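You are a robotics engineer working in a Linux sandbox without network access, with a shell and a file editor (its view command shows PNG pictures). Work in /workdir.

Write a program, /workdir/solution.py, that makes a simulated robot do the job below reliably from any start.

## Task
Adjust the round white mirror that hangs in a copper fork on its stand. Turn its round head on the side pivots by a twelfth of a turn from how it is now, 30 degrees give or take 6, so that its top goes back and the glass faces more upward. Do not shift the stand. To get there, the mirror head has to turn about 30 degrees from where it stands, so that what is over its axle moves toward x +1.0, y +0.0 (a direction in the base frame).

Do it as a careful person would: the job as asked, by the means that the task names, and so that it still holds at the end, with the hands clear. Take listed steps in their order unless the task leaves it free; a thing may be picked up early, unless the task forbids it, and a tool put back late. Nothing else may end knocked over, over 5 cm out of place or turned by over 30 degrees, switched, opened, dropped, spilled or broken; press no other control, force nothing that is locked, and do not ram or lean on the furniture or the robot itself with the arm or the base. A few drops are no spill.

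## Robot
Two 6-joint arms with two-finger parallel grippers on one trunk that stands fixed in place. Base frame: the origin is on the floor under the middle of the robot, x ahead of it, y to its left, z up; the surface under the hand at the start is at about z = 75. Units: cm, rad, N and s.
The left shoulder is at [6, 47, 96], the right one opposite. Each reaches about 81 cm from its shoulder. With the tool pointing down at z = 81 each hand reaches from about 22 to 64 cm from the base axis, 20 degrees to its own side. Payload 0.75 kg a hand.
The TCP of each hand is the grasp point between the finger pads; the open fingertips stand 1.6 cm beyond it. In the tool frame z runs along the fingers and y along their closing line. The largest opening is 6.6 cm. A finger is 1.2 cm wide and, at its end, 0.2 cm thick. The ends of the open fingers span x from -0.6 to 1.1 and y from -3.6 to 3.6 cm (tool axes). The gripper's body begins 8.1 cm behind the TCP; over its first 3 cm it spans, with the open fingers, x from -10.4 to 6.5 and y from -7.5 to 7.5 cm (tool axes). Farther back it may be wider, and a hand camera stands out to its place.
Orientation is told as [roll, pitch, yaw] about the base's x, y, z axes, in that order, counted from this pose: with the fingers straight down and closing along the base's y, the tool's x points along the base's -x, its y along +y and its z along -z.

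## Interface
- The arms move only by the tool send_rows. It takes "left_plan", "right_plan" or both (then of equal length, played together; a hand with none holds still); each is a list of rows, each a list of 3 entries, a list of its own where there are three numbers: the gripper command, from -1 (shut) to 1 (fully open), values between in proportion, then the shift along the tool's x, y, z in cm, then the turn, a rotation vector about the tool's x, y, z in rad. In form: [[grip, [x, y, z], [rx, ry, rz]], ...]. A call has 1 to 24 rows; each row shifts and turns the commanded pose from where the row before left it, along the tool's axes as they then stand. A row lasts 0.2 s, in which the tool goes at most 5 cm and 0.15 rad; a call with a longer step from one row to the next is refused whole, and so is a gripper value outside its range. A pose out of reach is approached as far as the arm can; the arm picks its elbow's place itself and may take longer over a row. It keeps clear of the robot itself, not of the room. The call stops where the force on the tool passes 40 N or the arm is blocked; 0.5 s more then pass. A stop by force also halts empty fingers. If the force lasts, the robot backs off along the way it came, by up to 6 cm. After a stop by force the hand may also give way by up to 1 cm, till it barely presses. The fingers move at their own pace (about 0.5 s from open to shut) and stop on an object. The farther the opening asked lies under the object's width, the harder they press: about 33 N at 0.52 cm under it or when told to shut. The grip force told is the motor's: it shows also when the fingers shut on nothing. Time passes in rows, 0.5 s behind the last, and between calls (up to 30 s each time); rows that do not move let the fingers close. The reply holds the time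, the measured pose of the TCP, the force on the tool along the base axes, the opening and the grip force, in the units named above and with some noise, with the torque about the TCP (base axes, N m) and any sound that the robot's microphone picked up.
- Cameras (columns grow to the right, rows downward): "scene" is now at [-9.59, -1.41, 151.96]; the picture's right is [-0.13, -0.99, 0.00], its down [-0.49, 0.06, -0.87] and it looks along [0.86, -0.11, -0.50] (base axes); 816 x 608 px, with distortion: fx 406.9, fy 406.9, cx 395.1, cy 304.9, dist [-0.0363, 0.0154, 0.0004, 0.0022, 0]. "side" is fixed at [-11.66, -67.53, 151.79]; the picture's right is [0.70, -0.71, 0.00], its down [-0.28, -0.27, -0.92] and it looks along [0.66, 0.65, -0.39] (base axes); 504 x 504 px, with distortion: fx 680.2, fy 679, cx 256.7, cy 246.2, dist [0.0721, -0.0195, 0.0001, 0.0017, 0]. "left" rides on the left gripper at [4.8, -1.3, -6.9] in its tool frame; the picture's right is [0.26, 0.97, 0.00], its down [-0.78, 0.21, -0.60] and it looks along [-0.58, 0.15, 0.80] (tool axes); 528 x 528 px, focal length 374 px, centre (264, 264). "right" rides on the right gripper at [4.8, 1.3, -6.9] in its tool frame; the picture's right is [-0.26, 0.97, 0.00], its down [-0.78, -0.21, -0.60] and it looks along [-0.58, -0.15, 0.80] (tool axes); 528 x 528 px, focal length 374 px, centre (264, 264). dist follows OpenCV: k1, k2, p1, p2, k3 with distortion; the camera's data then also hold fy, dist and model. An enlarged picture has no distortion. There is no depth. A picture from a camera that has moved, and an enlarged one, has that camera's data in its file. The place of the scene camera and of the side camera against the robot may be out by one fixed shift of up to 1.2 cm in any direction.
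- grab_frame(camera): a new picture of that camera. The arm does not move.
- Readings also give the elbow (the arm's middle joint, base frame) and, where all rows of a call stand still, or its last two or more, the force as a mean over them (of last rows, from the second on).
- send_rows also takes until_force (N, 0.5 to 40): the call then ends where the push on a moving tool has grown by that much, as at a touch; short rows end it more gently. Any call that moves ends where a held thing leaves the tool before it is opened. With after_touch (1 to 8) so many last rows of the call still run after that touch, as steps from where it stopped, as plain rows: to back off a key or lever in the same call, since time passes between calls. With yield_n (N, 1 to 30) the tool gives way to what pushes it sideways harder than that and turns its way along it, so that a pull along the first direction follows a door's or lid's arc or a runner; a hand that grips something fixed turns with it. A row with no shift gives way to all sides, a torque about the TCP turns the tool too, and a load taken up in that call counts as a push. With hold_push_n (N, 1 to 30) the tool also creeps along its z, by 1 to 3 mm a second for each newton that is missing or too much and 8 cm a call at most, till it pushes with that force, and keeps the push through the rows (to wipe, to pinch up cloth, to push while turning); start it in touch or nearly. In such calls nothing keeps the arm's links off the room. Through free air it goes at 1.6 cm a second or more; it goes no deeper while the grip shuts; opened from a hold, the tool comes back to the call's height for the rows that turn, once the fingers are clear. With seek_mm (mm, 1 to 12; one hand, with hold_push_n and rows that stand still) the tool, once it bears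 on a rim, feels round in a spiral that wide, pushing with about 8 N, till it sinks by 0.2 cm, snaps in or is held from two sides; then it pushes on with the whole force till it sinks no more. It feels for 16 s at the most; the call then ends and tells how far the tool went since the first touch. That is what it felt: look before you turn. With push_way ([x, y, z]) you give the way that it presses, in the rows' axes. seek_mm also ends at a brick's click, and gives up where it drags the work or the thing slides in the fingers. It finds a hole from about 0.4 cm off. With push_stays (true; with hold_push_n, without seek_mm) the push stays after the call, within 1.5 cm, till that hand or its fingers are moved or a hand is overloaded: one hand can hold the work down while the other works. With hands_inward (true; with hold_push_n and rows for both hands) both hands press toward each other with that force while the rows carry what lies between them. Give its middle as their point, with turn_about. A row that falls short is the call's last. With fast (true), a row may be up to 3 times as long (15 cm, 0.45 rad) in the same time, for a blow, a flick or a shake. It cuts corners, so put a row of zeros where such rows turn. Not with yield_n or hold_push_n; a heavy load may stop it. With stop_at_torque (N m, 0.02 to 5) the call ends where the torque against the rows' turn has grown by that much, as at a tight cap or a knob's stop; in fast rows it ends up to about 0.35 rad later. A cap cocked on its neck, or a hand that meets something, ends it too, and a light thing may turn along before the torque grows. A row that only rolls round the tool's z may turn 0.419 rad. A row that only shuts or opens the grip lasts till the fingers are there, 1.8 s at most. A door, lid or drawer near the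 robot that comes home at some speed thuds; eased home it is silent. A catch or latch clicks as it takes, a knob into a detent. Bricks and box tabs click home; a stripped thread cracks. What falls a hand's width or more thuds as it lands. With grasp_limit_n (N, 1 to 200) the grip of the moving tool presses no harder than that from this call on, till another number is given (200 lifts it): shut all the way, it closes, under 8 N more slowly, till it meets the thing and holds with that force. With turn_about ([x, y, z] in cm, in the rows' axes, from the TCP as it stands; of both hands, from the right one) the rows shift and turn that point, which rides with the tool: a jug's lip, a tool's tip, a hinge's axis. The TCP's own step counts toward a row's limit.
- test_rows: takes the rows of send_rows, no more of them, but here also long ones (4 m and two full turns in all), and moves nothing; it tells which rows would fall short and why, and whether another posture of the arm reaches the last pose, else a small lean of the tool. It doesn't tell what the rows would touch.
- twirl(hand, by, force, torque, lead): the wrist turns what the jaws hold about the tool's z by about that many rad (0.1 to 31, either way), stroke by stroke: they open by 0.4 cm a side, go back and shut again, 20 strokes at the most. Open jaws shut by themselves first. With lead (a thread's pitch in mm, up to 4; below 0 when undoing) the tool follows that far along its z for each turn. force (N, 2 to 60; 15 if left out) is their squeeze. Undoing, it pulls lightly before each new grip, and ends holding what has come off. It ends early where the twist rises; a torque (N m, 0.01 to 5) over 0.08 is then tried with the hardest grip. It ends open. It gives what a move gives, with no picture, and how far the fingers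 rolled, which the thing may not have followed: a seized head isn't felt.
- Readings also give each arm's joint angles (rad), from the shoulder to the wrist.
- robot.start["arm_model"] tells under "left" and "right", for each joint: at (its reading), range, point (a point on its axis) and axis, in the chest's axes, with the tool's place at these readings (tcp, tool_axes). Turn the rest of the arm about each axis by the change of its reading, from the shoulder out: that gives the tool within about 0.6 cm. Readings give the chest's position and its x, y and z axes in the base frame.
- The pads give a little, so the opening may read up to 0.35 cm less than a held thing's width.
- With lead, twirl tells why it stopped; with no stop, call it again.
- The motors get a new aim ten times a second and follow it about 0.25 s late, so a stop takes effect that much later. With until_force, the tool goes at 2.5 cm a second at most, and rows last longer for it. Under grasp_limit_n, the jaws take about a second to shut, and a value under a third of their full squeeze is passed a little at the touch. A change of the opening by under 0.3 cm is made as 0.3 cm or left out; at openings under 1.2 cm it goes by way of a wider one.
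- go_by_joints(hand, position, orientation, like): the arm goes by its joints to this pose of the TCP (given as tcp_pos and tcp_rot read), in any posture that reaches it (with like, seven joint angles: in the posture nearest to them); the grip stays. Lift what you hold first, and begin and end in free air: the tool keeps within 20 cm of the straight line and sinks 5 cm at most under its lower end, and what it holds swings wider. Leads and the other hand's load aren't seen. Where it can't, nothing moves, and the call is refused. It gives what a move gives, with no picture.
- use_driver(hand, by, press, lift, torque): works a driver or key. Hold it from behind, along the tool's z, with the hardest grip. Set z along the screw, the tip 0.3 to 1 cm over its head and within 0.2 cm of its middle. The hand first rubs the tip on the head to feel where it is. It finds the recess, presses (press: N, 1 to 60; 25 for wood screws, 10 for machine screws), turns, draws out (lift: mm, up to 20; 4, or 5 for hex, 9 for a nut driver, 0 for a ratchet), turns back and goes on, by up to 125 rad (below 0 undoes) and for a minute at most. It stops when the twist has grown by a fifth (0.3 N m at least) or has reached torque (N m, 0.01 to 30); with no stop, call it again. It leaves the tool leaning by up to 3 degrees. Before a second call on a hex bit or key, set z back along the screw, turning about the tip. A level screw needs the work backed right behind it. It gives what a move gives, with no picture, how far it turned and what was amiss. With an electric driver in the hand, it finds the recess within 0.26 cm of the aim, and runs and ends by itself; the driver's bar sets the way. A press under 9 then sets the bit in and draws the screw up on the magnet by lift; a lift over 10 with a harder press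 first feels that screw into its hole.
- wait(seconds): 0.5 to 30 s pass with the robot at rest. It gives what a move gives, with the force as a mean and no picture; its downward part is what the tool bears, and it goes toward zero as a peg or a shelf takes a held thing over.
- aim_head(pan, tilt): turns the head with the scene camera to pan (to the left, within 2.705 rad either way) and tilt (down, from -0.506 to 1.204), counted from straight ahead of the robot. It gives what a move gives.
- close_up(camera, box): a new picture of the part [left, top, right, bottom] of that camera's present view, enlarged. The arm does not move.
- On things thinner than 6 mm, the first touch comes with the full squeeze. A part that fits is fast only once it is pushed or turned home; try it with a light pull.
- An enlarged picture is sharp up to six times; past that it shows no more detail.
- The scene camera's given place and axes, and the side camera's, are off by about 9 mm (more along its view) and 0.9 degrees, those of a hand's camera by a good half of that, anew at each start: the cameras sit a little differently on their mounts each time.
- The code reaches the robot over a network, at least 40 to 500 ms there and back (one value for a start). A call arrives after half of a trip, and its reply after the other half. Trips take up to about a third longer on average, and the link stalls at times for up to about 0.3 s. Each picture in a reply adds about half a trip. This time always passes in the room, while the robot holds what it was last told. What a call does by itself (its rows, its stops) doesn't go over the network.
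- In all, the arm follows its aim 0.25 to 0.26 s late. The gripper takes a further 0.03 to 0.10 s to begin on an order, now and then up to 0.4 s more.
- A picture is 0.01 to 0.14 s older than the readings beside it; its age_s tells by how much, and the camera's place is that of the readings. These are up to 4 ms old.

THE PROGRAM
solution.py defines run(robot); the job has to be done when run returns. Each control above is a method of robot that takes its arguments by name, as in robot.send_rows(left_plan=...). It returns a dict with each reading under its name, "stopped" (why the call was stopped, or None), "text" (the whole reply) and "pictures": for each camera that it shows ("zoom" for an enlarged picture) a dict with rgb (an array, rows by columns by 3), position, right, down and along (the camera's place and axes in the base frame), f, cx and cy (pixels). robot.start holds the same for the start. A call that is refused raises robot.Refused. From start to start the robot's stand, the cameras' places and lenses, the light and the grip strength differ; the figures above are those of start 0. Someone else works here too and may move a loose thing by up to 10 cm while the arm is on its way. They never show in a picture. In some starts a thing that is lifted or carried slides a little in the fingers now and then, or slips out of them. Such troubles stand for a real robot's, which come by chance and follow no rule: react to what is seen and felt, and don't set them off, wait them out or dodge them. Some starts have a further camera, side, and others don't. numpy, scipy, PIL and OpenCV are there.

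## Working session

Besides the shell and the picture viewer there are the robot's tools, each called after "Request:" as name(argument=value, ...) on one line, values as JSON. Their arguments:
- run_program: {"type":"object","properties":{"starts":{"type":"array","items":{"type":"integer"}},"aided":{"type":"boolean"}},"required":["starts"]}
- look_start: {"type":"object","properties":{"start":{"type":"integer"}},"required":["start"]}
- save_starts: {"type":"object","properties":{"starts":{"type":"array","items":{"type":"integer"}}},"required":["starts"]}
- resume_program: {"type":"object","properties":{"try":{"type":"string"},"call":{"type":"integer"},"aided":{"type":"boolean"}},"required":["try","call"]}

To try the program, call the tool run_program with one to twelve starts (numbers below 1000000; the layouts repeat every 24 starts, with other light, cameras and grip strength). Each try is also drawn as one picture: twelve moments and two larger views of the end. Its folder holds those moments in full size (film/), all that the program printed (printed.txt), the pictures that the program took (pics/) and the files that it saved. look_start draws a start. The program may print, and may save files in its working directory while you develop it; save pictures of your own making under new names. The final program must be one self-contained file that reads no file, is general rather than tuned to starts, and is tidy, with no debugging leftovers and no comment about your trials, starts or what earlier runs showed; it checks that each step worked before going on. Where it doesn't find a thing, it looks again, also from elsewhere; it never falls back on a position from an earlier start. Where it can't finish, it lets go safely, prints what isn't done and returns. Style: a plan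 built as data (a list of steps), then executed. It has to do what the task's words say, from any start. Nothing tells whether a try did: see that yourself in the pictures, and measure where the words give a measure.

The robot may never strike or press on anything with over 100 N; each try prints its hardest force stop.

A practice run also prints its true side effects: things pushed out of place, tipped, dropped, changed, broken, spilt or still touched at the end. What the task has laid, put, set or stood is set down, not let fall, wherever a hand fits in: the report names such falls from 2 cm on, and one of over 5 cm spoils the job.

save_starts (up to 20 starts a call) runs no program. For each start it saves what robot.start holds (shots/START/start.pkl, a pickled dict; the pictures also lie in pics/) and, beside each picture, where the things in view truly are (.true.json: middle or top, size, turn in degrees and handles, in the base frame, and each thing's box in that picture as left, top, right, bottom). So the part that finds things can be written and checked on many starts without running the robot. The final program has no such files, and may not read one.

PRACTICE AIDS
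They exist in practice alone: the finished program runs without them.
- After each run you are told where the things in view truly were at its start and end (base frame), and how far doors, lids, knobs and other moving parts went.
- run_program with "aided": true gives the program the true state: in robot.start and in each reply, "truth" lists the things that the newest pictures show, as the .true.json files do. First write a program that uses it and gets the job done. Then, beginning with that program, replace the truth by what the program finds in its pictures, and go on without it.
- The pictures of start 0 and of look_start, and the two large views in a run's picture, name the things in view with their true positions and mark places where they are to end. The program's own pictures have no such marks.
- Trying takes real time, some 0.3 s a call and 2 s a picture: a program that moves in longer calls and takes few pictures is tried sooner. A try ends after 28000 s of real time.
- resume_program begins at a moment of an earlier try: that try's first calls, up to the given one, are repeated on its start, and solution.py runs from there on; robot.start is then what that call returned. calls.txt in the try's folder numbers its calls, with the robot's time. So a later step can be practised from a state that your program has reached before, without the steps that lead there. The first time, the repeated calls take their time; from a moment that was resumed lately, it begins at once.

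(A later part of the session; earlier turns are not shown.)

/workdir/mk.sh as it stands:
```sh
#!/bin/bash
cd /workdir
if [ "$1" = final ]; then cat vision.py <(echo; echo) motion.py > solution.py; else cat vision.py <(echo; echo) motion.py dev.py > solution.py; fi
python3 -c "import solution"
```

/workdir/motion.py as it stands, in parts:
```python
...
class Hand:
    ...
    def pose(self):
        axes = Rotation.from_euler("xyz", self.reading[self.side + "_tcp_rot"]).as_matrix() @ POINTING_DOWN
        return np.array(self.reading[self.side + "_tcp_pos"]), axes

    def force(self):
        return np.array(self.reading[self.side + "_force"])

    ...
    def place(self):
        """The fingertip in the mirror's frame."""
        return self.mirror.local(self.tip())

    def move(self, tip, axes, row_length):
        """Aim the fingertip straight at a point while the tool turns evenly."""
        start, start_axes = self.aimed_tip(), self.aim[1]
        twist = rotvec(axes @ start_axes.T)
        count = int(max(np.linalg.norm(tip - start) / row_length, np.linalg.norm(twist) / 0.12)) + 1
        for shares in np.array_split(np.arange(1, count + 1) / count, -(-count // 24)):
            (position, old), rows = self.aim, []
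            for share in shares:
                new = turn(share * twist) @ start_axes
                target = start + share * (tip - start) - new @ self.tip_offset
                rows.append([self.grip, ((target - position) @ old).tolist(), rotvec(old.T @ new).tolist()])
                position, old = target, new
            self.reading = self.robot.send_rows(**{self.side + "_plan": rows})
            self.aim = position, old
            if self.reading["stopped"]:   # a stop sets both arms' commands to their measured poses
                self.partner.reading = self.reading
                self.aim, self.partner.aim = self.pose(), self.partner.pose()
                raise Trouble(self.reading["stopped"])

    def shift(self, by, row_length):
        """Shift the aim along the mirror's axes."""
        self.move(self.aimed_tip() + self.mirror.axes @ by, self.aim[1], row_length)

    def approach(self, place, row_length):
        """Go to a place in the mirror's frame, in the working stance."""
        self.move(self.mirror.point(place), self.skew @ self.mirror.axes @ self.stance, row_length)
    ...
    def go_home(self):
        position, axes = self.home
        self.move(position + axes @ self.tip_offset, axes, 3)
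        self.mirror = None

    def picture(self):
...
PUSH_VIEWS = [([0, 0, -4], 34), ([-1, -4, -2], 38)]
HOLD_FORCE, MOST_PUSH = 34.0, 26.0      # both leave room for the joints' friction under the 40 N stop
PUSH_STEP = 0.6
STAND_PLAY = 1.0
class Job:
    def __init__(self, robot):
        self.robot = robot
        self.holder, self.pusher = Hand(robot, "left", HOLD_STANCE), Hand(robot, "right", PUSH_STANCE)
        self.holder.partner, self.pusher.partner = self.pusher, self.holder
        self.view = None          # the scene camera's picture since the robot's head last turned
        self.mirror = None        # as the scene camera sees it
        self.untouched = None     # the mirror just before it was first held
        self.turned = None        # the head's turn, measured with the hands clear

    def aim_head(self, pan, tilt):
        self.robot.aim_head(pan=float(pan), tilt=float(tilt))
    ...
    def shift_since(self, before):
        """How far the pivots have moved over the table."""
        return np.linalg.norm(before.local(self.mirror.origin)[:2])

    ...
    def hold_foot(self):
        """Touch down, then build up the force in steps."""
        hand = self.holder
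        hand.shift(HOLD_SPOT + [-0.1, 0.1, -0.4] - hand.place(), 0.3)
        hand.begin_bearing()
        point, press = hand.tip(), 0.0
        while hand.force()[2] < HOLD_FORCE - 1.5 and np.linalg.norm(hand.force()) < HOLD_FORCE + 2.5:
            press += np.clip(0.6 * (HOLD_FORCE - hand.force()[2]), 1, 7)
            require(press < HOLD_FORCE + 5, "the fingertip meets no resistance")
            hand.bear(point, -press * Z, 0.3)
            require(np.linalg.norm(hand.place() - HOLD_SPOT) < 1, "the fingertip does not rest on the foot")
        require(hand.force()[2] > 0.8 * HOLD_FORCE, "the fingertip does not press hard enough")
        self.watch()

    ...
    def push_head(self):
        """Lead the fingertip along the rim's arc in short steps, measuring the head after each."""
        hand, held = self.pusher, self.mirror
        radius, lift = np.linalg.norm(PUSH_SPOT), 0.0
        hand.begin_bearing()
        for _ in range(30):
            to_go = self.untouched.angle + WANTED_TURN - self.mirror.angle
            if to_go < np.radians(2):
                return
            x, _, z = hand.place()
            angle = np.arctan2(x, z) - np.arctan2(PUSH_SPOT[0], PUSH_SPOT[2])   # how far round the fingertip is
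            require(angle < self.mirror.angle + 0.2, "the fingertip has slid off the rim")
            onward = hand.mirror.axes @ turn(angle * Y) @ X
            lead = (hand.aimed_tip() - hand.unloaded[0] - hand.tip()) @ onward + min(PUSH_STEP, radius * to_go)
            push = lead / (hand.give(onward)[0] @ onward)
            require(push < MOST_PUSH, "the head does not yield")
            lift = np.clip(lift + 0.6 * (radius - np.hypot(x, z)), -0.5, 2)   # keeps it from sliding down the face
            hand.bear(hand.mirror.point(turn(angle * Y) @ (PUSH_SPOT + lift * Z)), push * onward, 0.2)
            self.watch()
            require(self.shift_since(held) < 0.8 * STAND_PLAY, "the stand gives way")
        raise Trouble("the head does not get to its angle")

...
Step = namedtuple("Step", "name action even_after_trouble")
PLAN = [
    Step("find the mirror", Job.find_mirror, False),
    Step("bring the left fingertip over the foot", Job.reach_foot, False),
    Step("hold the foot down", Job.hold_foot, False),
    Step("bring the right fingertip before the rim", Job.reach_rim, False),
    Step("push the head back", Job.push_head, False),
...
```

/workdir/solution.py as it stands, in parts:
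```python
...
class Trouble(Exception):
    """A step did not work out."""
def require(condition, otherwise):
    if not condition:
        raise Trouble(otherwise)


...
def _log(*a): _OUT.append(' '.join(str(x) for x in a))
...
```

```bash
cd /workdir && for s in 23451 1 2; do echo == $s; grep -E "press|wait|hold" runs/024_start$s/log.txt | grep -v "^l bear" | cut -c1-170; done
```

```text
== 23451
l shift _hold 19.4 tip [ -5.91   2.4  -19.5 ] lead [-0.06 -0.23  0.01] [-1.  0.  0.] F [-1. -0.  4.] TRUE 0.0 [51.2, -5.0, 96.0] yaw 0.0 tilt 0 
   press [0.24 0.06 5.  ] q [1.072, 0.922, 0.0, 1.253, -1.033, 0.602, -0.939] F [-3.1  8.  11.1]
   press [ 1.17 -2.34 10.  ] q [1.072, 0.922, 0.0, 1.253, -1.035, 0.602, -0.937] F [  5.8 -12.9  13.8]
   press [-0.57  1.53 15.  ] q [1.07, 0.922, 0.0, 1.255, -1.035, 0.6, -0.935] F [-1.1  4.7 19.4]
   press [-0.24  0.12 19.24] q [1.07, 0.922, 0.0, 1.25, -1.018, 0.604, -0.948] F [-2.2  8.8 27.9]
   press [ 0.42 -2.52 20.08] q [1.07, 0.922, 0.0, 1.248, -1.016, 0.604, -0.949] F [-0.9  2.1 28.6]
   press [ 0.69 -3.15 20.64] q [1.068, 0.922, 0.0, 1.246, -1.009, 0.606, -0.96] F [-3.9  6.2 28.8]
   press [ 1.86 -5.01 21.12] q [1.07, 0.922, 0.0, 1.244, -1.005, 0.613, -0.96] F [-1.7  4.7 30.2]
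   press [ 2.37 -6.42 21.04] q [1.07, 0.923, 0.0, 1.244, -1.005, 0.613, -0.956] F [ 1.5 -2.  31.1]
   press [ 1.92 -5.82 20.6 ] q [1.07, 0.923, 0.0, 1.244, -1.005, 0.614, -0.956] F [ 0.7 -2.3 29.8]
   press [ 1.71 -5.13 20.68] q [1.07, 0.923, 0.0, 1.244, -1.005, 0.614, -0.962] F [-2.   4.2 30. ]
   press [ 2.31 -6.39 20.68] q [1.07, 0.923, 0.0, 1.244, -1.004, 0.614, -0.962] F [  5.1 -12.1  29.4]
   press [ 0.78 -2.76 20.92] q [1.072, 0.923, 0.0, 1.248, -1.018, 0.611, -0.946] F [  3.9 -11.   30.3]
   press [-0.39  0.54 20.8 ] q [1.07, 0.923, 0.0, 1.246, -1.016, 0.611, -0.955] F [-0.7 -2.3 30. ]
   press [-0.18  1.23 20.8 ] q [1.07, 0.923, 0.0, 1.248, -1.019, 0.609, -0.944] F [ 1.4 -6.6 30.6]
   wait q [1.07, 0.922, 0.0, 1.25, -1.023, 0.607, -0.939] F [ 1.9 -4.4 30.3]
   wait q [1.07, 0.922, 0.0, 1.251, -1.023, 0.606, -0.939] F [ 1.9 -1.1 30.5]
   wait q [1.07, 0.922, 0.0, 1.251, -1.023, 0.604, -0.939] F [-0.4 -0.8 30.7]
   wait q [1.07, 0.922, 0.0, 1.253, -1.025, 0.604, -0.939] F [ 0.3  0.2 29.8]
== 1
l shift _hold 20.0 tip [ -5.82   2.62 -19.36] lead [-0.2  -0.44 -0.05] [-1.  0. -0.] F [-7. 13. 10.] TRUE 0.0 [46.2, -10.0, 96.0] yaw 0.0 tilt 0 
   press [ 2.22 -3.96  5.  ] q [1.112, 0.93, 0.0, 1.22, -0.841, 0.651, -0.894] F [ 0.6  0.6 12.8]
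   press [ 2.04 -4.14 10.  ] q [1.112, 0.93, 0.0, 1.218, -0.841, 0.654, -0.892] F [ 1.5 -3.2 17.6]
   press [ 1.59 -3.18 14.96] q [1.114, 0.93, 0.0, 1.218, -0.841, 0.656, -0.888] F [-2.8  7.2 23.9]
   press [ 2.43 -5.34 17.4 ] q [1.112, 0.93, 0.0, 1.216, -0.836, 0.658, -0.894] F [-2.   3.  25.6]
   press [ 3.03 -6.24 19.16] q [1.114, 0.932, 0.0, 1.213, -0.826, 0.665, -0.901] F [-5.1  9.8 29.1]
   press [ 4.56 -9.18 19.52] q [1.114, 0.932, 0.0, 1.211, -0.824, 0.67, -0.899] F [-2.5  3.1 32.3]
   press [  5.31 -10.11  18.6 ] q [1.114, 0.932, 0.0, 1.211, -0.824, 0.67, -0.899] F [ 2.5 -4.9 31.1]
   press [ 4.56 -8.64 18.16] q [1.114, 0.932, 0.0, 1.211, -0.826, 0.674, -0.899] F [  4.2 -11.5  29.6]
   press [ 3.3  -5.19 18.32] q [1.114, 0.932, 0.0, 1.211, -0.824, 0.672, -0.901] F [-2.7  3.  31.6]
   press [ 4.11 -6.09 17.68] q [1.114, 0.932, 0.0, 1.211, -0.824, 0.672, -0.901] F [ 0.  -2.9 29.7]
   press [ 4.11 -5.22 17.8 ] q [1.114, 0.932, 0.0, 1.211, -0.822, 0.672, -0.901] F [ 0.1  0.1 28.9]
   press [ 4.08 -5.25 18.24] q [1.114, 0.932, 0.0, 1.211, -0.822, 0.672, -0.901] F [-1.6  2.3 30.4]
   press [ 4.56 -5.94 18.08] q [1.114, 0.932, 0.0, 1.211, -0.822, 0.672, -0.901] F [ 2.5 -6.2 30.2]
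   press [ 3.81 -4.08 18.  ] q [1.114, 0.932, 0.0, 1.211, -0.822, 0.672, -0.901] F [-0.4  1.1 30.2]
   wait q [1.114, 0.932, 0.0, 1.211, -0.824, 0.672, -0.901] F [-0.3  0.7 30. ]
   wait q [1.114, 0.932, 0.0, 1.211, -0.827, 0.67, -0.895] F [  5.  -12.2  31.2]
   wait q [1.114, 0.932, 0.0, 1.215, -0.829, 0.668, -0.892] F [ 2.8 -9.1 30.4]
   wait q [1.114, 0.93, 0.0, 1.215, -0.831, 0.667, -0.892] F [ 2.5 -6.8 30.8]
== 2
l shift _hold 21.7 tip [ -5.93   2.34 -19.56] lead [-0.2  -0.23  0.14] [-1.  0.  0.] F [-3.  6.  7.] TRUE 0.0 [46.2, -5.0, 96.0] yaw 0.0 tilt 0 
   press [ 0.93 -1.65  5.  ] q [1.213, 0.874, 0.0, 1.36, -1.169, 0.642, -0.735] F [-1.3  3.5 10.8]
   press [ 1.32 -2.7  10.  ] q [1.213, 0.874, 0.0, 1.361, -1.175, 0.641, -0.712] F [  4.7 -10.3  14.5]
   press [-0.09  0.39 15.  ] q [1.213, 0.874, 0.0, 1.36, -1.168, 0.641, -0.731] F [-0.2  3.9 20.8]
   press [-0.03 -0.78 18.68] q [1.211, 0.874, 0.0, 1.358, -1.161, 0.641, -0.735] F [-1.8 10.6 27.1]
   press [ 0.51 -3.96 19.84] q [1.211, 0.874, 0.0, 1.358, -1.159, 0.641, -0.731] F [-0.6  2.9 28.8]
   press [ 0.69 -4.83 20.32] q [1.211, 0.874, 0.0, 1.358, -1.155, 0.641, -0.735] F [  3.4 -12.   28.9]
   press [-0.33 -1.23 20.76] q [1.211, 0.874, 0.0, 1.358, -1.155, 0.641, -0.731] F [-0.8  0.5 29.6]
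   press [-0.09 -1.38 20.92] q [1.211, 0.874, 0.0, 1.358, -1.157, 0.641, -0.728] F [ 2.5 -8.8 29. ]
   press [-0.84  1.26 21.32] q [1.211, 0.874, 0.0, 1.358, -1.159, 0.641, -0.726] F [-3.  10.2 29.8]
   press [ 0.06 -1.8  21.4 ] q [1.211, 0.876, 0.0, 1.358, -1.159, 0.641, -0.733] F [-3.3  9.9 31.1]
   press [ 1.05 -4.77 20.96] q [1.211, 0.874, 0.0, 1.358, -1.155, 0.641, -0.735] F [ 2.3 -8.4 29.5]
   press [ 0.36 -2.25 21.16] q [1.211, 0.874, 0.0, 1.356, -1.155, 0.641, -0.737] F [ 0.4 -3.7 30.2]
   press [ 0.24 -1.14 21.08] q [1.211, 0.874, 0.0, 1.356, -1.154, 0.641, -0.737] F [-2.9  9.9 30.3]
   press [ 1.11 -4.11 20.96] q [1.211, 0.874, 0.0, 1.356, -1.152, 0.641, -0.738] F [-0.7  5.  30.5]
   wait q [1.211, 0.876, 0.0, 1.354, -1.15, 0.642, -0.74] F [-2.3  3.1 30.2]
   wait q [1.211, 0.876, 0.0, 1.354, -1.15, 0.644, -0.74] F [-0.2  2.2 31.2]
   wait q [1.211, 0.876, 0.0, 1.354, -1.148, 0.644, -0.74] F [-0.1  1.2 29.9]
   wait q [1.211, 0.876, 0.0, 1.354, -1.148, 0.644, -0.74] F [-0.5  0.9 30.6]
```

```bash
cd /workdir && cat > t12.py <<'E'
import glob,re,sys,numpy as np
def arr(s): return np.array([float(x) for x in s.split()])
rows=[]
for f in sorted(glob.glob('runs/0*_start*/log.txt')):
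    n=int(f[5:8])
    if n<int(sys.argv[1]) or n>int(sys.argv[2]): continue
    L=open(f).read().split('\n')
    free=[];hold=[];fl=[];push=[];tilt=[];px=[];fr=[]
    for l in L:
        if l.startswith('l shift leave') : break
        m=re.search(r' F \[([^\]]*)\]',l)
        if l.startswith('l approa reach') or l.startswith('l shift settle'): free.append(arr(m[1]))
        if l.startswith('l bear') and not fl: hold.append(arr(m[1]))
        if l.startswith('r ') and 'Fl' in l:
            fl.append(arr(re.search(r'Fl \[([^\]]*)\]',l)[1])); fr.append(arr(m[1]))
            t=re.search(r'TRUE \S+ \[([^,]*),',l)
            if t: px.append(float(t[1]))
        if l.startswith('  force'): push.append(float(l.split()[1]))
    if not hold or not fl or not push: continue
    free=np.array(free);hold=np.array(hold);fl=np.array(fl);fr=np.array(fr)
    hi=np.vstack([hold[hold[:,2]>20],fl])
    print(f[5:-8].ljust(16),'free %.0f'%np.hypot(*free[:,:2].T).max(),'held lat %.0f'%np.hypot(*hi[:,:2].T).max(),'Fz',hold[-3:,2],'then %.1f..%.0f'%(np.median(fl[:,2]),fl[:,2].max()),'|F| %.1f'%np.linalg.norm(hi,axis=1).max(),'push %.1f'%max(push),'|Fr| %.0f'%np.linalg.norm(fr,axis=1).max(),'dx %.1f'%(np.ptp(px) if px else -1))
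E
python3 t12.py 12 21
```

```text
Traceback (most recent call last):
  File "/workdir/t12.py", line 22, in <module>
    print(f[5:-8].ljust(16),'free %.0f'%np.hypot(*free[:,:2].T).max(),'held lat %.0f'%np.hypot(*hi[:,:2].T).max(),'Fz',hold[-3:,2],'then %.1f..%.0f'%(np.median(fl[:,2]),fl[:,2].max()),'|F| %.1f'%np.linalg.norm(hi,axis=1).max(),'push %.1f'%max(push),'|Fr| %.0f'%np.linalg.norm(fr,axis=1).max(),'dx %.1f'%(np.ptp(px) if px else -1))
                                                  ~~~~^^^^^^
IndexError: too many indices for array: array is 1-dimensional, but 2 were indexed
```

```bash
cd /workdir && sed -i 's/if not hold or not fl or not push: continue/if not hold or not fl or not push or not free: continue/' t12.py && python3 t12.py 10 21
```

```text
014_start10      free 18 held lat 14 Fz [22. 30. 33.] then 32.0..33 |F| 36.0 push 14.2 |Fr| 23 dx 0.1
014_start12      free 16 held lat 8 Fz [16. 24. 32.] then 31.0..33 |F| 33.6 push 11.6 |Fr| 22 dx 0.0
014_start9       free 24 held lat 8 Fz [20. 29. 32.] then 32.0..34 |F| 34.0 push 19.0 |Fr| 27 dx 0.0
015_start11      free 20 held lat 17 Fz [15. 25. 31.] then 30.0..32 |F| 36.3 push 17.0 |Fr| 22 dx 0.1
015_start13      free 17 held lat 12 Fz [16. 24. 32.] then 31.0..32 |F| 34.1 push 11.5 |Fr| 22 dx 0.1
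015_start14      free 16 held lat 11 Fz [15. 23. 32.] then 31.5..32 |F| 33.9 push 17.1 |Fr| 25 dx 0.1
015_start15      free 18 held lat 8 Fz [16. 24. 32.] then 31.0..33 |F| 33.4 push 11.0 |Fr| 22 dx 0.0
015_start16      free 18 held lat 8 Fz [20. 29. 31.] then 31.0..32 |F| 32.3 push 10.8 |Fr| 21 dx 0.0
015_start17      free 17 held lat 4 Fz [16. 24. 31.] then 31.0..31 |F| 31.2 push 14.7 |Fr| 26 dx 0.1
015_start18      free 17 held lat 9 Fz [13. 23. 31.] then 31.0..32 |F| 32.8 push 11.6 |Fr| 22 dx 0.0
015_start19      free 18 held lat 10 Fz [16. 25. 32.] then 30.0..33 |F| 34.0 push 15.0 |Fr| 26 dx 0.1
015_start20      free 14 held lat 11 Fz [24. 29. 34.] then 32.0..34 |F| 35.7 push 16.9 |Fr| 26 dx 0.1
015_start21      free 14 held lat 9 Fz [14. 22. 32.] then 32.0..32 |F| 33.1 push 12.6 |Fr| 23 dx 0.1
016_start22      free 16 held lat 11 Fz [18. 25. 31.] then 30.0..32 |F| 33.0 push 15.8 |Fr| 24 dx 0.0
016_start23      free 18 held lat 10 Fz [16. 21. 32.] then 30.0..33 |F| 33.9 push 18.8 |Fr| 30 dx 0.1
016_start24      free 17 held lat 9 Fz [21. 28. 32.] then 33.0..34 |F| 34.4 push 13.1 |Fr| 27 dx 0.0
016_start25      free 18 held lat 4 Fz [19. 28. 32.] then 33.0..34 |F| 34.1 push 15.5 |Fr| 25 dx 0.0
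016_start26      free 17 held lat 6 Fz [21. 30. 32.] then 32.0..33 |F| 33.4 push 17.3 |Fr| 27 dx 0.1
016_start27      free 18 held lat 7 Fz [20. 29. 34.] then 34.0..36 |F| 36.6 push 13.6 |Fr| 28 dx 0.1
016_start28      free 20 held lat 15 Fz [24. 30. 32.] then 32.0..32 |F| 34.9 push 17.2 |Fr| 24 dx 0.1
016_start29      free 17 held lat 6 Fz [24. 28. 34.] then 34.0..35 |F| 35.3 push 15.2 |Fr| 23 dx 0.0
016_start30      free 20 held lat 12 Fz [30. 30. 33.] then 33.0..34 |F| 34.2 push 19.6 |Fr| 30 dx 0.1
016_start31      free 20 held lat 10 Fz [13. 20. 31.] then 30.5..31 |F| 32.7 push 17.5 |Fr| 26 dx 0.1
017_start23      free 17 held lat 17 Fz [17. 26. 31.] then 30.0..31 |F| 35.2 push 21.5 |Fr| 33 dx 1.1
017_start30      free 21 held lat 9 Fz [30. 30. 35.] then 34.0..36 |F| 36.1 push 14.8 |Fr| 29 dx 0.3
017_start8       free 16 held lat 15 Fz [16. 25. 32.] then 31.0..33 |F| 36.2 push 20.9 |Fr| 28 dx 0.5
017_start9       free 23 held lat 9 Fz [19. 28. 35.] then 35.0..36 |F| 36.4 push 16.0 |Fr| 27 dx 0.0
021_start23451   free 19 held lat 19 Fz [19. 29. 35.] then 34.5..36 |F| 40.0 push 16.0 |Fr| 30 dx 0.1
021_start800019  free 17 held lat 12 Fz [22. 31. 34.] then 34.0..37 |F| 38.8 push 14.9 |Fr| 30 dx 0.1
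```

```bash
cd /workdir && for d in 017_start23 017_start8 016_start23; do echo == $d; cat runs/$d/printed.txt; grep -E "^r bear|force" runs/$d/log.txt | paste - - | sed -E 's/r bear _b //; s/lead \[[^]]*\] \[[^]]*\]//; s/yaw [^ ]* //' | cut -c1-170 | head -32; done
```

```text
== 017_start23
Could not push the head back: the stand gives way.
Done: the head has turned back by 31.3 degrees, and the stand is 1.0 cm from where it was.
37.8 tip [-0.9  -0.14  6.56]  F [-5. -5.  2.] Fl [-8. 11. 30.] TRUE 0.0 [46.3, -5.1, 96.0] tilt 0 	  force 4.4 r 6.63
40.1 tip [-0.83  0.19  6.02]  F [-20. -13.  -6.] Fl [-5.  7. 30.] TRUE 0.0 [46.3, -5.1, 96.0] tilt 0 	  force 4.6 r 6.08
42.3 tip [-0.81  0.3   6.21]  F [-20. -11.  -4.] Fl [-3.  2. 26.] TRUE 0.1 [46.4, -5.1, 96.0] tilt 0 	  force 8.9 r 6.26
44.7 tip [-0.64  0.37  6.48]  F [-24. -13.  -3.] Fl [-0.  1. 26.] TRUE 0.2 [46.5, -5.1, 96.0] tilt 0 	  force 13.2 r 6.51
47.0 tip [-0.3   0.35  6.38]  F [-27. -11.  -3.] Fl [-1.  3. 26.] TRUE 0.3 [46.7, -5.0, 96.0] tilt 1 	  force 16.7 r 6.39
50.8 tip [0.01 0.33 6.17]  F [-30. -12.  -3.] Fl [ 1.  2. 30.] TRUE 0.4 [47.0, -4.9, 96.1] tilt 1 	  force 19.2 r 6.17
53.0 tip [0.54 0.3  6.2 ]  F [-31. -12.  -4.] Fl [ 1.  2. 31.] TRUE 1.5 [47.4, -4.8, 96.1] tilt 2 	  force 21.5 r 6.23
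55.6 tip [-0.18  0.98  6.04]  F [-22. -13.  -5.] Fl [ 2. -1. 27.] TRUE 1.7 [46.9, -5.0, 96.0] tilt 0 	  force 0.0 r 6.04
116.2 tip [-0.84 -0.24  6.5 ]  F [-10.  -9.  -0.] Fl [-4.  6. 34.] TRUE 1.7 [46.9, -5.0, 96.0] tilt 0 	  force 4.4 r 6.56
118.4 tip [-0.7   0.03  6.32]  F [-19. -12.  -6.] Fl [-3.  5. 34.] TRUE 1.7 [46.9, -5.0, 96.0] tilt 0 	  force 5.0 r 6.35
120.6 tip [-0.69  0.24  6.34]  F [-22. -11.  -4.] Fl [-3.  5. 33.] TRUE 1.7 [46.9, -5.0, 96.0] tilt 0 	  force 8.8 r 6.37
122.7 tip [-0.45  0.32  6.55]  F [-18.  -6.   2.] Fl [-1.  4. 31.] TRUE 1.8 [47.1, -5.0, 96.0] tilt 0 	  force 13.3 r 6.56
125.0 tip [-0.31  0.38  6.13]  F [-30. -10.  -4.] Fl [ 0.  1. 31.] TRUE 1.9 [47.2, -5.0, 96.0] tilt 1 	  force 16.8 r 6.14
128.6 tip [0.23 0.25 6.49]  F [-28. -11.  -3.] Fl [ 2.  0. 35.] TRUE 5.2 [47.3, -5.0, 96.0] tilt 1 	  force 20.4 r 6.49
131.1 tip [0.65 0.16 6.12]  F [-30. -10.  -1.] Fl [ 2. -1. 35.] TRUE 9.6 [47.3, -5.0, 96.0] tilt 1 	  force 21.5 r 6.15
133.2 tip [1.36 0.03 6.2 ]  F [-31. -11.  -1.] Fl [ 2. -2. 33.] TRUE 16.0 [47.3, -5.0, 96.0] tilt 1 	  force 22.7 r 6.35
135.6 tip [1.69 0.22 5.72]  F [-30. -10.  -0.] Fl [ 4. -1. 34.] TRUE 21.4 [47.3, -5.0, 96.0] tilt 0 	  force 21.3 r 5.97
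137.6 tip [2.11 0.19 5.63]  F [-29. -10.   2.] Fl [ 3. -1. 33.] TRUE 26.4 [47.3, -5.0, 96.0] tilt 0 	  force 21.3 r 6.01
139.6 tip [2.41 0.23 5.52]  F [-29. -10.   2.] Fl [ 2. -2. 32.] TRUE 30.3 [47.2, -5.0, 96.0] tilt 0 	  force 19.6 r 6.02
142.2 tip [2.41 0.28 5.57]  F [-8. -6.  2.] Fl [ 3. -2. 34.] TRUE 31.1 [47.2, -5.0, 96.0] tilt 0 	  force 0.0 r 6.06
== 017_start8
Done: the head has turned back by 30.3 degrees, and the stand is 0.6 cm from where it was.
42.9 tip [-1.15 -0.22  6.33]  F [-8. -9. -1.] Fl [-7. 11. 32.] TRUE 0.0 [46.3, -5.1, 96.0] tilt 0 	  force 3.9 r 6.44
45.7 tip [-0.93  0.07  6.4 ]  F [-15. -11.  -3.] Fl [-6.  8. 32.] TRUE 0.0 [46.3, -5.1, 96.0] tilt 0 	  force 5.0 r 6.47
48.4 tip [-0.89  0.28  6.4 ]  F [-14.  -4.   0.] Fl [-5.  7. 31.] TRUE 0.1 [46.3, -5.1, 96.0] tilt 0 	  force 7.9 r 6.46
51.1 tip [-0.72  0.31  6.4 ]  F [-20.  -7.  -0.] Fl [-3.  7. 30.] TRUE 0.2 [46.4, -5.1, 96.0] tilt 0 	  force 11.9 r 6.44
53.8 tip [-0.48  0.24  6.32]  F [-24. -11.  -2.] Fl [-1.  5. 30.] TRUE 0.3 [46.6, -5.0, 96.0] tilt 0 	  force 15.4 r 6.34
58.1 tip [-0.02  0.29  6.41]  F [-26. -10.  -2.] Fl [ 2.  4. 31.] TRUE 3.7 [46.7, -5.0, 96.0] tilt 0 	  force 18.4 r 6.41
60.9 tip [0.85 0.12 6.6 ]  F [-26. -10.  -4.] Fl [ 1.  4. 30.] TRUE 10.8 [46.7, -5.0, 96.0] tilt 0 	  force 20.0 r 6.65
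64.0 tip [1.   0.24 5.8 ]  F [-24.  -8.   2.] Fl [ 2.  2. 31.] TRUE 13.8 [46.7, -5.0, 96.0] tilt 0 	  force 18.8 r 5.88
66.4 tip [1.67 0.01 6.  ]  F [-26. -10.  -0.] Fl [ 3.  2. 30.] TRUE 19.8 [46.7, -5.0, 96.0] tilt 0 	  force 20.9 r 6.23
69.0 tip [2.06 0.02 5.66]  F [-26.  -9.   2.] Fl [ 2.  1. 30.] TRUE 24.7 [46.7, -5.0, 96.0] tilt 0 	  force 20.0 r 6.03
71.4 tip [2.45 0.05 5.55]  F [-25.  -9.   2.] Fl [ 2.  1. 31.] TRUE 29.1 [46.7, -5.0, 96.0] tilt 0 	  force 19.1 r 6.07
74.3 tip [2.47 0.13 5.6 ]  F [-4. -2.  3.] Fl [ 1.  1. 31.] TRUE 29.5 [46.8, -5.0, 96.0] tilt 0 	  force 0.0 r 6.12
== 016_start23
Done: the head has turned back by 31.1 degrees, and the stand is 0.3 cm from where it was.
37.8 tip [-0.91 -0.09  7.94]  F [-4. -1.  4.] Fl [-3.  5. 33.] TRUE 0.0 [46.3, -5.1, 96.0] tilt 0 	  force 4.4 r 7.99
40.1 tip [-0.9   0.12  7.37]  F [-18. -12.  -5.] Fl [-4.  5. 31.] TRUE 0.0 [46.3, -5.1, 96.0] tilt 0 	  force 4.2 r 7.43
42.3 tip [-0.86  0.37  7.66]  F [-14.  -6.  -1.] Fl [-2.  4. 31.] TRUE 0.1 [46.3, -5.1, 96.0] tilt 0 	  force 8.9 r 7.71
44.5 tip [-0.81  0.42  7.72]  F [-23. -10.  -2.] Fl [-1.  2. 30.] TRUE 0.2 [46.4, -5.1, 96.0] tilt 0 	  force 13.1 r 7.76
46.7 tip [-0.23  0.14  7.83]  F [-25. -13.  -3.] Fl [-2.  2. 30.] TRUE 4.1 [46.4, -5.1, 96.0] tilt 0 	  force 17.4 r 7.84
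48.8 tip [0.5  0.21 7.77]  F [-27. -10.  -4.] Fl [ 0.  1. 30.] TRUE 9.4 [46.4, -5.1, 96.0] tilt 0 	  force 18.5 r 7.78
51.0 tip [0.94 0.24 7.3 ]  F [-27. -11.  -4.] Fl [-1.  2. 29.] TRUE 13.5 [46.4, -5.1, 96.0] tilt 0 	  force 18.0 r 7.36
53.0 tip [1.64 0.05 7.44]  F [-27. -10.  -2.] Fl [-0.  0. 29.] TRUE 18.8 [46.4, -5.1, 96.0] tilt 0 	  force 18.8 r 7.62
55.1 tip [1.95 0.16 6.97]  F [-26. -10.   1.] Fl [-0.  0. 30.] TRUE 22.7 [46.4, -5.1, 96.0] tilt 0 	  force 17.9 r 7.24
57.0 tip [2.48 0.17 6.98]  F [-27.  -9.  -1.] Fl [-0.  1. 30.] TRUE 26.9 [46.4, -5.1, 96.0] tilt 0 	  force 18.5 r 7.41
59.0 tip [2.88 0.21 6.82]  F [-28. -10.   1.] Fl [ 0. -0. 29.] TRUE 30.5 [46.4, -5.2, 96.0] tilt 0 	  force 17.0 r 7.40
61.3 tip [2.92 0.29 6.9 ]  F [-13. -11.   1.] Fl [-1.  1. 31.] TRUE 30.9 [46.4, -5.1, 96.0] tilt 0 	  force 0.0 r 7.49
```

```bash
cd /workdir && python3 - <<'E'
s=open('motion.py').read()
def rep(a,b):
    global s
    assert s.count(a)==1,a
    s=s.replace(a,b)
rep('''            self.aim = position, old
            if self.reading["stopped"]:   # a stop sets both arms' commands to their measured poses
                self.partner.reading = self.reading
                self.aim, self.partner.aim = self.pose(), self.partner.pose()
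                raise Trouble(self.reading["stopped"])
''','''            self.aim = position, old
            self.partner.stand_by(self.reading)
            if self.reading["stopped"]:   # a stop sets both arms' commands to their measured poses
                self.aim = self.pose()
                raise Trouble(self.reading["stopped"])

    def stand_by(self, reading):
        """Follow the other hand's move. An arm overloaded at rest lets go as in a stop, but none is told."""
        pressed, self.reading = self.force()[2], reading
        if reading["stopped"] or self.force()[2] < pressed - 18:
            self.aim = self.pose()
''')
rep('''        self.move(position + axes @ self.tip_offset, axes, 3)
        self.mirror = None
''','''        self.move(position + axes @ self.tip_offset, axes, 3)
        self.aim, self.mirror = self.pose(), None   # the next attempt starts from the measured pose
''')
rep('''HOLD_FORCE, MOST_PUSH = 34.0, 26.0      # both leave room for the joints' friction under the 40 N stop
''','''HOLD_FORCE, MOST_PUSH = 32.0, 26.0      # both leave room for the joints' friction under the 40 N stop
FIRM_HOLD_FORCE = 34.5                  # for a stand that has given way
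''')
rep('''        self.turned = None        # the head's turn, measured with the hands clear
''','''        self.turned = None        # the head's turn, measured with the hands clear
        self.hold_force = HOLD_FORCE
''')
rep('''        """Touch down, then build up the force in steps."""''','''        """Touch down, then build up the force in ever smaller steps."""''')
rep('''        while hand.force()[2] < HOLD_FORCE - 1.5 and np.linalg.norm(hand.force()) < HOLD_FORCE + 2.5:
            press += np.clip(0.6 * (HOLD_FORCE - hand.force()[2]), 1, 7)
            require(press < HOLD_FORCE + 5, "the fingertip meets no resistance")
''','''        while hand.force()[2] < self.hold_force - 1:
            press += np.clip(0.45 * (self.hold_force - hand.force()[2]), 0.7, 7)
            require(press < self.hold_force + 5, "the fingertip meets no resistance")
''')
rep('''        require(hand.force()[2] > 0.8 * HOLD_FORCE, "the fingertip does not press hard enough")
''','')
rep('''                return
            x, _, z = hand.place()
''','''                return
            require(self.holder.force()[2] > self.hold_force / 2, "the left hand has let go of the foot")
            x, _, z = hand.place()
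''')
rep('''            require(self.shift_since(held) < 0.8 * STAND_PLAY, "the stand gives way")
''','''            if self.shift_since(held) > 0.8 * STAND_PLAY:
                self.hold_force = FIRM_HOLD_FORCE
                raise Trouble("the stand gives way")
''')
open('motion.py','w').write(s)
E
cat > exp_over.py <<'E'


# fault injection: the first attempt holds so hard that the robot stops or lets go
_hf = Job.hold_foot
_N = [0]
def _hold(self):
    _N[0] += 1
    self.hold_force = OVER if _N[0] == 1 else HOLD_FORCE
    _hf(self)
    if _N[0] == 1:   # one more nudge per call until just under the stop
        _log('   held', self.holder.force())
PLAN[2] = Step("hold the foot down", _hold, False)
OVER = 39.0
E
./mk.sh && cat exp_over.py >> solution.py
```

```text
(no output)
```

Request:
run_program(starts=[23451,800019,23,11,28], aided=true)

```text
start 23451: the program ran to its end; ended at 126 s after 77 calls; force stops 1, the hardest at 40 N; side effects: none; picture: runs/025_start23451/film.png
truly, at the start (base frame, cm): mirror head middle [51.2, -5.0, 96.0], turned to 0.0 degrees (shut 0.0, open 50.0); lid middle [55.0, 68.5, 87.7], turned -78.0 degrees
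truly, at the end (base frame, cm): mirror head middle [51.2, -5.0, 96.0], turned to 28.5 degrees (shut 0.0, open 50.0); lid middle [55.0, 68.5, 87.7], turned -78.0 degrees
truly, parts that move: mirror head turns from 0 (shut) to 50 (open) degrees: 0 at the start, 0 to 28.5 on the way, 28.5 at the end; powder compact lid turns from 0 (shut) to 125 (open) degrees: 110 at the start, 110 to 110 on the way, 110 at the end; mirror light button slides from 0 (shut) to 2 (open) mm: -0 at the start, -0 to -0 on the way, -0 at the end; locking flap turns from 0 (shut) to 100 (open) degrees: -0 at the start, -0 to -0 on the way, -0 at the end
Could not hold the foot down: stopped in row 4 (left hand): the force on the tool passed its limit at 40 N (the readings are from after the stop); the commanded pose is now the measured one.
Done: the head has turned back by 28.9 degrees, and the stand is 0.0 cm from where it was.

start 800019: the program ran to its end; ended at 136 s after 76 calls; force stops 1, the hardest at 40 N; side effects: none; picture: runs/025_start800019/film.png
truly, at the start (base frame, cm): mirror head middle [51.2, -5.0, 96.0], turned to 0.0 degrees (shut 0.0, open 50.0); lid middle [55.0, 68.5, 87.7], turned -78.0 degrees
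truly, at the end (base frame, cm): mirror head middle [51.3, -5.0, 96.0], turned to 30.1 degrees (shut 0.0, open 50.0); lid middle [55.0, 68.5, 87.7], turned -78.0 degrees
truly, parts that move: mirror head turns from 0 (shut) to 50 (open) degrees: 0 at the start, 0 to 30.1 on the way, 30.1 at the end; powder compact lid turns from 0 (shut) to 125 (open) degrees: 110 at the start, 110 to 110 on the way, 110 at the end; mirror light button slides from 0 (shut) to 2 (open) mm: -0 at the start, -0 to -0 on the way, -0 at the end; locking flap turns from 0 (shut) to 100 (open) degrees: -0 at the start, -0 to -0 on the way, -0 at the end
Could not hold the foot down: stopped in row 4 (left hand): the force on the tool passed its limit at 40 N (the readings are from after the stop); the commanded pose is now the measured one.
Done: the head has turned back by 30.5 degrees, and the stand is 0.1 cm from where it was.

start 23: the program ran to its end; ended at 127 s after 82 calls; force stops 1, the hardest at 41 N; side effects: none; picture: runs/025_start23/film.png
truly, at the start (base frame, cm): mirror head middle [46.2, -5.0, 96.0], turned to 0.0 degrees (shut 0.0, open 50.0); lid middle [50.0, 68.5, 87.7], turned -78.0 degrees; lid middle [55.5, 46.5, 79.8], turned -70.0 degrees; rinsing dish middle [47.5, 58.0, 77.3], turned -90.0 degrees
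truly, at the end (base frame, cm): mirror head middle [46.3, -5.0, 96.0], turned to 30.4 degrees (shut 0.0, open 50.0); lid middle [50.0, 68.5, 87.7], turned -78.0 degrees; lid middle [55.5, 46.5, 79.8], turned -70.0 degrees; rinsing dish middle [47.5, 58.0, 77.3], turned -90.0 degrees
truly, parts that move: mirror head turns from 0 (shut) to 50 (open) degrees: 0 at the start, 0 to 30.4 on the way, 30.4 at the end; powder compact lid turns from 0 (shut) to 125 (open) degrees: 110 at the start, 110 to 110 on the way, 110 at the end; mirror light button slides from 0 (shut) to 2 (open) mm: -0 at the start, -0 to -0 on the way, -0 at the end; locking flap turns from 0 (shut) to 100 (open) degrees: -0 at the start, -0 to -0 on the way, -0 at the end
Could not hold the foot down: stopped in row 2 (left hand): the force on the tool passed its limit at 41 N (the readings are from after the stop); the commanded pose is now the measured one.
Done: the head has turned back by 30.9 degrees, and the stand is 0.0 cm from where it was.

start 11: the program ran to its end; ended at 129 s after 76 calls; force stops 1, the hardest at 40 N; side effects: none; picture: runs/025_start11/film.png
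truly, at the start (base frame, cm): mirror head middle [46.2, -10.0, 96.0], turned to 0.0 degrees (shut 0.0, open 50.0); lid middle [50.0, 63.5, 87.7], turned -78.0 degrees; rinsing dish middle [47.5, 53.0, 77.3], turned -90.0 degrees; micellar water bottle middle [50.0, 63.5, 81.6], turned -78.0 degrees; lid middle [55.5, 41.5, 79.8], turned -70.0 degrees
truly, at the end (base frame, cm): mirror head middle [46.2, -9.9, 96.0], turned to 28.9 degrees (shut 0.0, open 50.0); lid middle [50.0, 63.5, 87.7], turned -78.0 degrees; rinsing dish middle [47.5, 53.0, 77.3], turned -90.0 degrees; micellar water bottle middle [50.0, 63.5, 81.6], turned -78.0 degrees; lid middle [55.5, 41.5, 79.8], turned -70.0 degrees
truly, parts that move: mirror head turns from 0 (shut) to 50 (open) degrees: 0 at the start, 0 to 28.9 on the way, 28.9 at the end; powder compact lid turns from 0 (shut) to 125 (open) degrees: 110 at the start, 110 to 110 on the way, 110 at the end; mirror light button slides from 0 (shut) to 2 (open) mm: -0 at the start, -0 to -0 on the way, -0 at the end; locking flap turns from 0 (shut) to 100 (open) degrees: -0 at the start, -0 to -0 on the way, -0 at the end
Could not hold the foot down: stopped in row 2 (left hand): the force on the tool passed its limit at 40 N (the readings are from after the stop); the commanded pose is now the measured one.
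Done: the head has turned back by 29.4 degrees, and the stand is 0.2 cm from where it was.

start 28: the program ran to its end; ended at 138 s after 78 calls; force stops 1, the hardest at 40 N; side effects: none; picture: runs/025_start28/film.png
truly, at the start (base frame, cm): mirror head middle [46.2, -10.0, 96.0], turned to 0.0 degrees (shut 0.0, open 50.0); lid middle [50.0, 63.5, 87.7], turned -78.0 degrees; rinsing dish middle [47.5, 53.0, 77.3], turned -90.0 degrees; micellar water bottle middle [50.0, 63.5, 81.6], turned -78.0 degrees; lid middle [55.5, 41.5, 79.8], turned -70.0 degrees
truly, at the end (base frame, cm): mirror head middle [46.2, -9.9, 96.0], turned to 30.8 degrees (shut 0.0, open 50.0); lid middle [50.0, 63.5, 87.7], turned -78.0 degrees; rinsing dish middle [47.5, 53.0, 77.3], turned -90.0 degrees; micellar water bottle middle [50.0, 63.5, 81.6], turned -78.0 degrees; lid middle [55.5, 41.5, 79.8], turned -70.0 degrees
truly, parts that move: mirror head turns from 0 (shut) to 50 (open) degrees: 0 at the start, 0 to 30.8 on the way, 30.8 at the end; powder compact lid turns from 0 (shut) to 125 (open) degrees: 110 at the start, 110 to 110 on the way, 110 at the end; mirror light button slides from 0 (shut) to 2 (open) mm: -0 at the start, -0 to -0 on the way, -0 at the end; locking flap turns from 0 (shut) to 100 (open) degrees: -0 at the start, -0 to -0 on the way, -0 at the end
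Could not hold the foot down: stopped in row 4 (left hand): the force on the tool passed its limit at 40 N (the readings are from after the stop); the commanded pose is now the measured one.
Done: the head has turned back by 31.2 degrees, and the stand is 0.1 cm from where it was.
```

```bash
cd /workdir && python3 t12.py 25 25; grep -c . runs/025_start23/log.txt; grep -E "^l bear" runs/025_start23/log.txt | sed -E 's/TRUE.*//' | cut -c1-150; sed -i 's/OVER = 39.0/OVER = 37.3/' exp_over.py && ./mk.sh && cat exp_over.py >> solution.py
```

```text
92
l bear _b 21.6 tip [ -5.77   2.37 -19.4 ] lead [-0.74  0.46 -1.79] [1. 2. 0.] F [-2.  1. 15.] 
l bear _b 23.6 tip [ -5.75   2.37 -19.41] lead [-1.22  1.17 -3.43] [2. 3. 0.] F [-5. 11. 24.] 
l bear _b 25.4 tip [ -5.75   2.37 -19.42] lead [-1.65  1.84 -4.97] [3. 4. 1.] F [-4. 10. 31.] 
l bear _b 26.9 tip [ -5.74   2.36 -19.42] lead [-1.88  2.21 -5.77] [4. 5. 1.] F [-1.  1. 35.] 
l bear _b 28.3 tip [ -5.68   2.15 -19.06] lead [0. 0. 0.] [0. 0. 0.] F [ 3. -4.  1.] 
l bear _b 29.1 tip [ -5.87   2.17 -19.25] lead [-0.03 -0.37  0.04] [-0. -0. -0.] F [-7. 16.  4.] 
l bear _b 61.7 tip [ -5.75   2.46 -19.4 ] lead [-1.09  0.26 -1.89] [ 1.  1. -0.] F [-3.  5. 16.] 
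l bear _b 63.7 tip [ -5.74   2.45 -19.41] lead [-1.55  0.97 -3.52] [2. 3. 0.] F [-3.  2. 24.] 
l bear _b 65.2 tip [ -5.75   2.46 -19.41] lead [-1.79  1.35 -4.38] [3. 3. 0.] F [-5. 14. 28.] 
l bear _b 66.2 tip [ -5.75   2.45 -19.41] lead [-1.91  1.54 -4.8 ] [4. 3. 0.] F [-2.  5. 30.] 
l bear _b 67.1 tip [ -5.72   2.45 -19.41] lead [-1.98  1.64 -5.01] [3. 4. 0.] F [-3.  6. 30.] 
l bear _b 68.0 tip [ -5.72   2.45 -19.41] lead [-2.05  1.74 -5.24] [4. 4. 0.] F [-2.  7. 32.] 
l bear _b 114.0 tip [ -5.72   2.35 -19.39] lead [-0.57 -0.5  -0.3 ] [-0. -0. -1.] F [-8. 16. 10.] 
```

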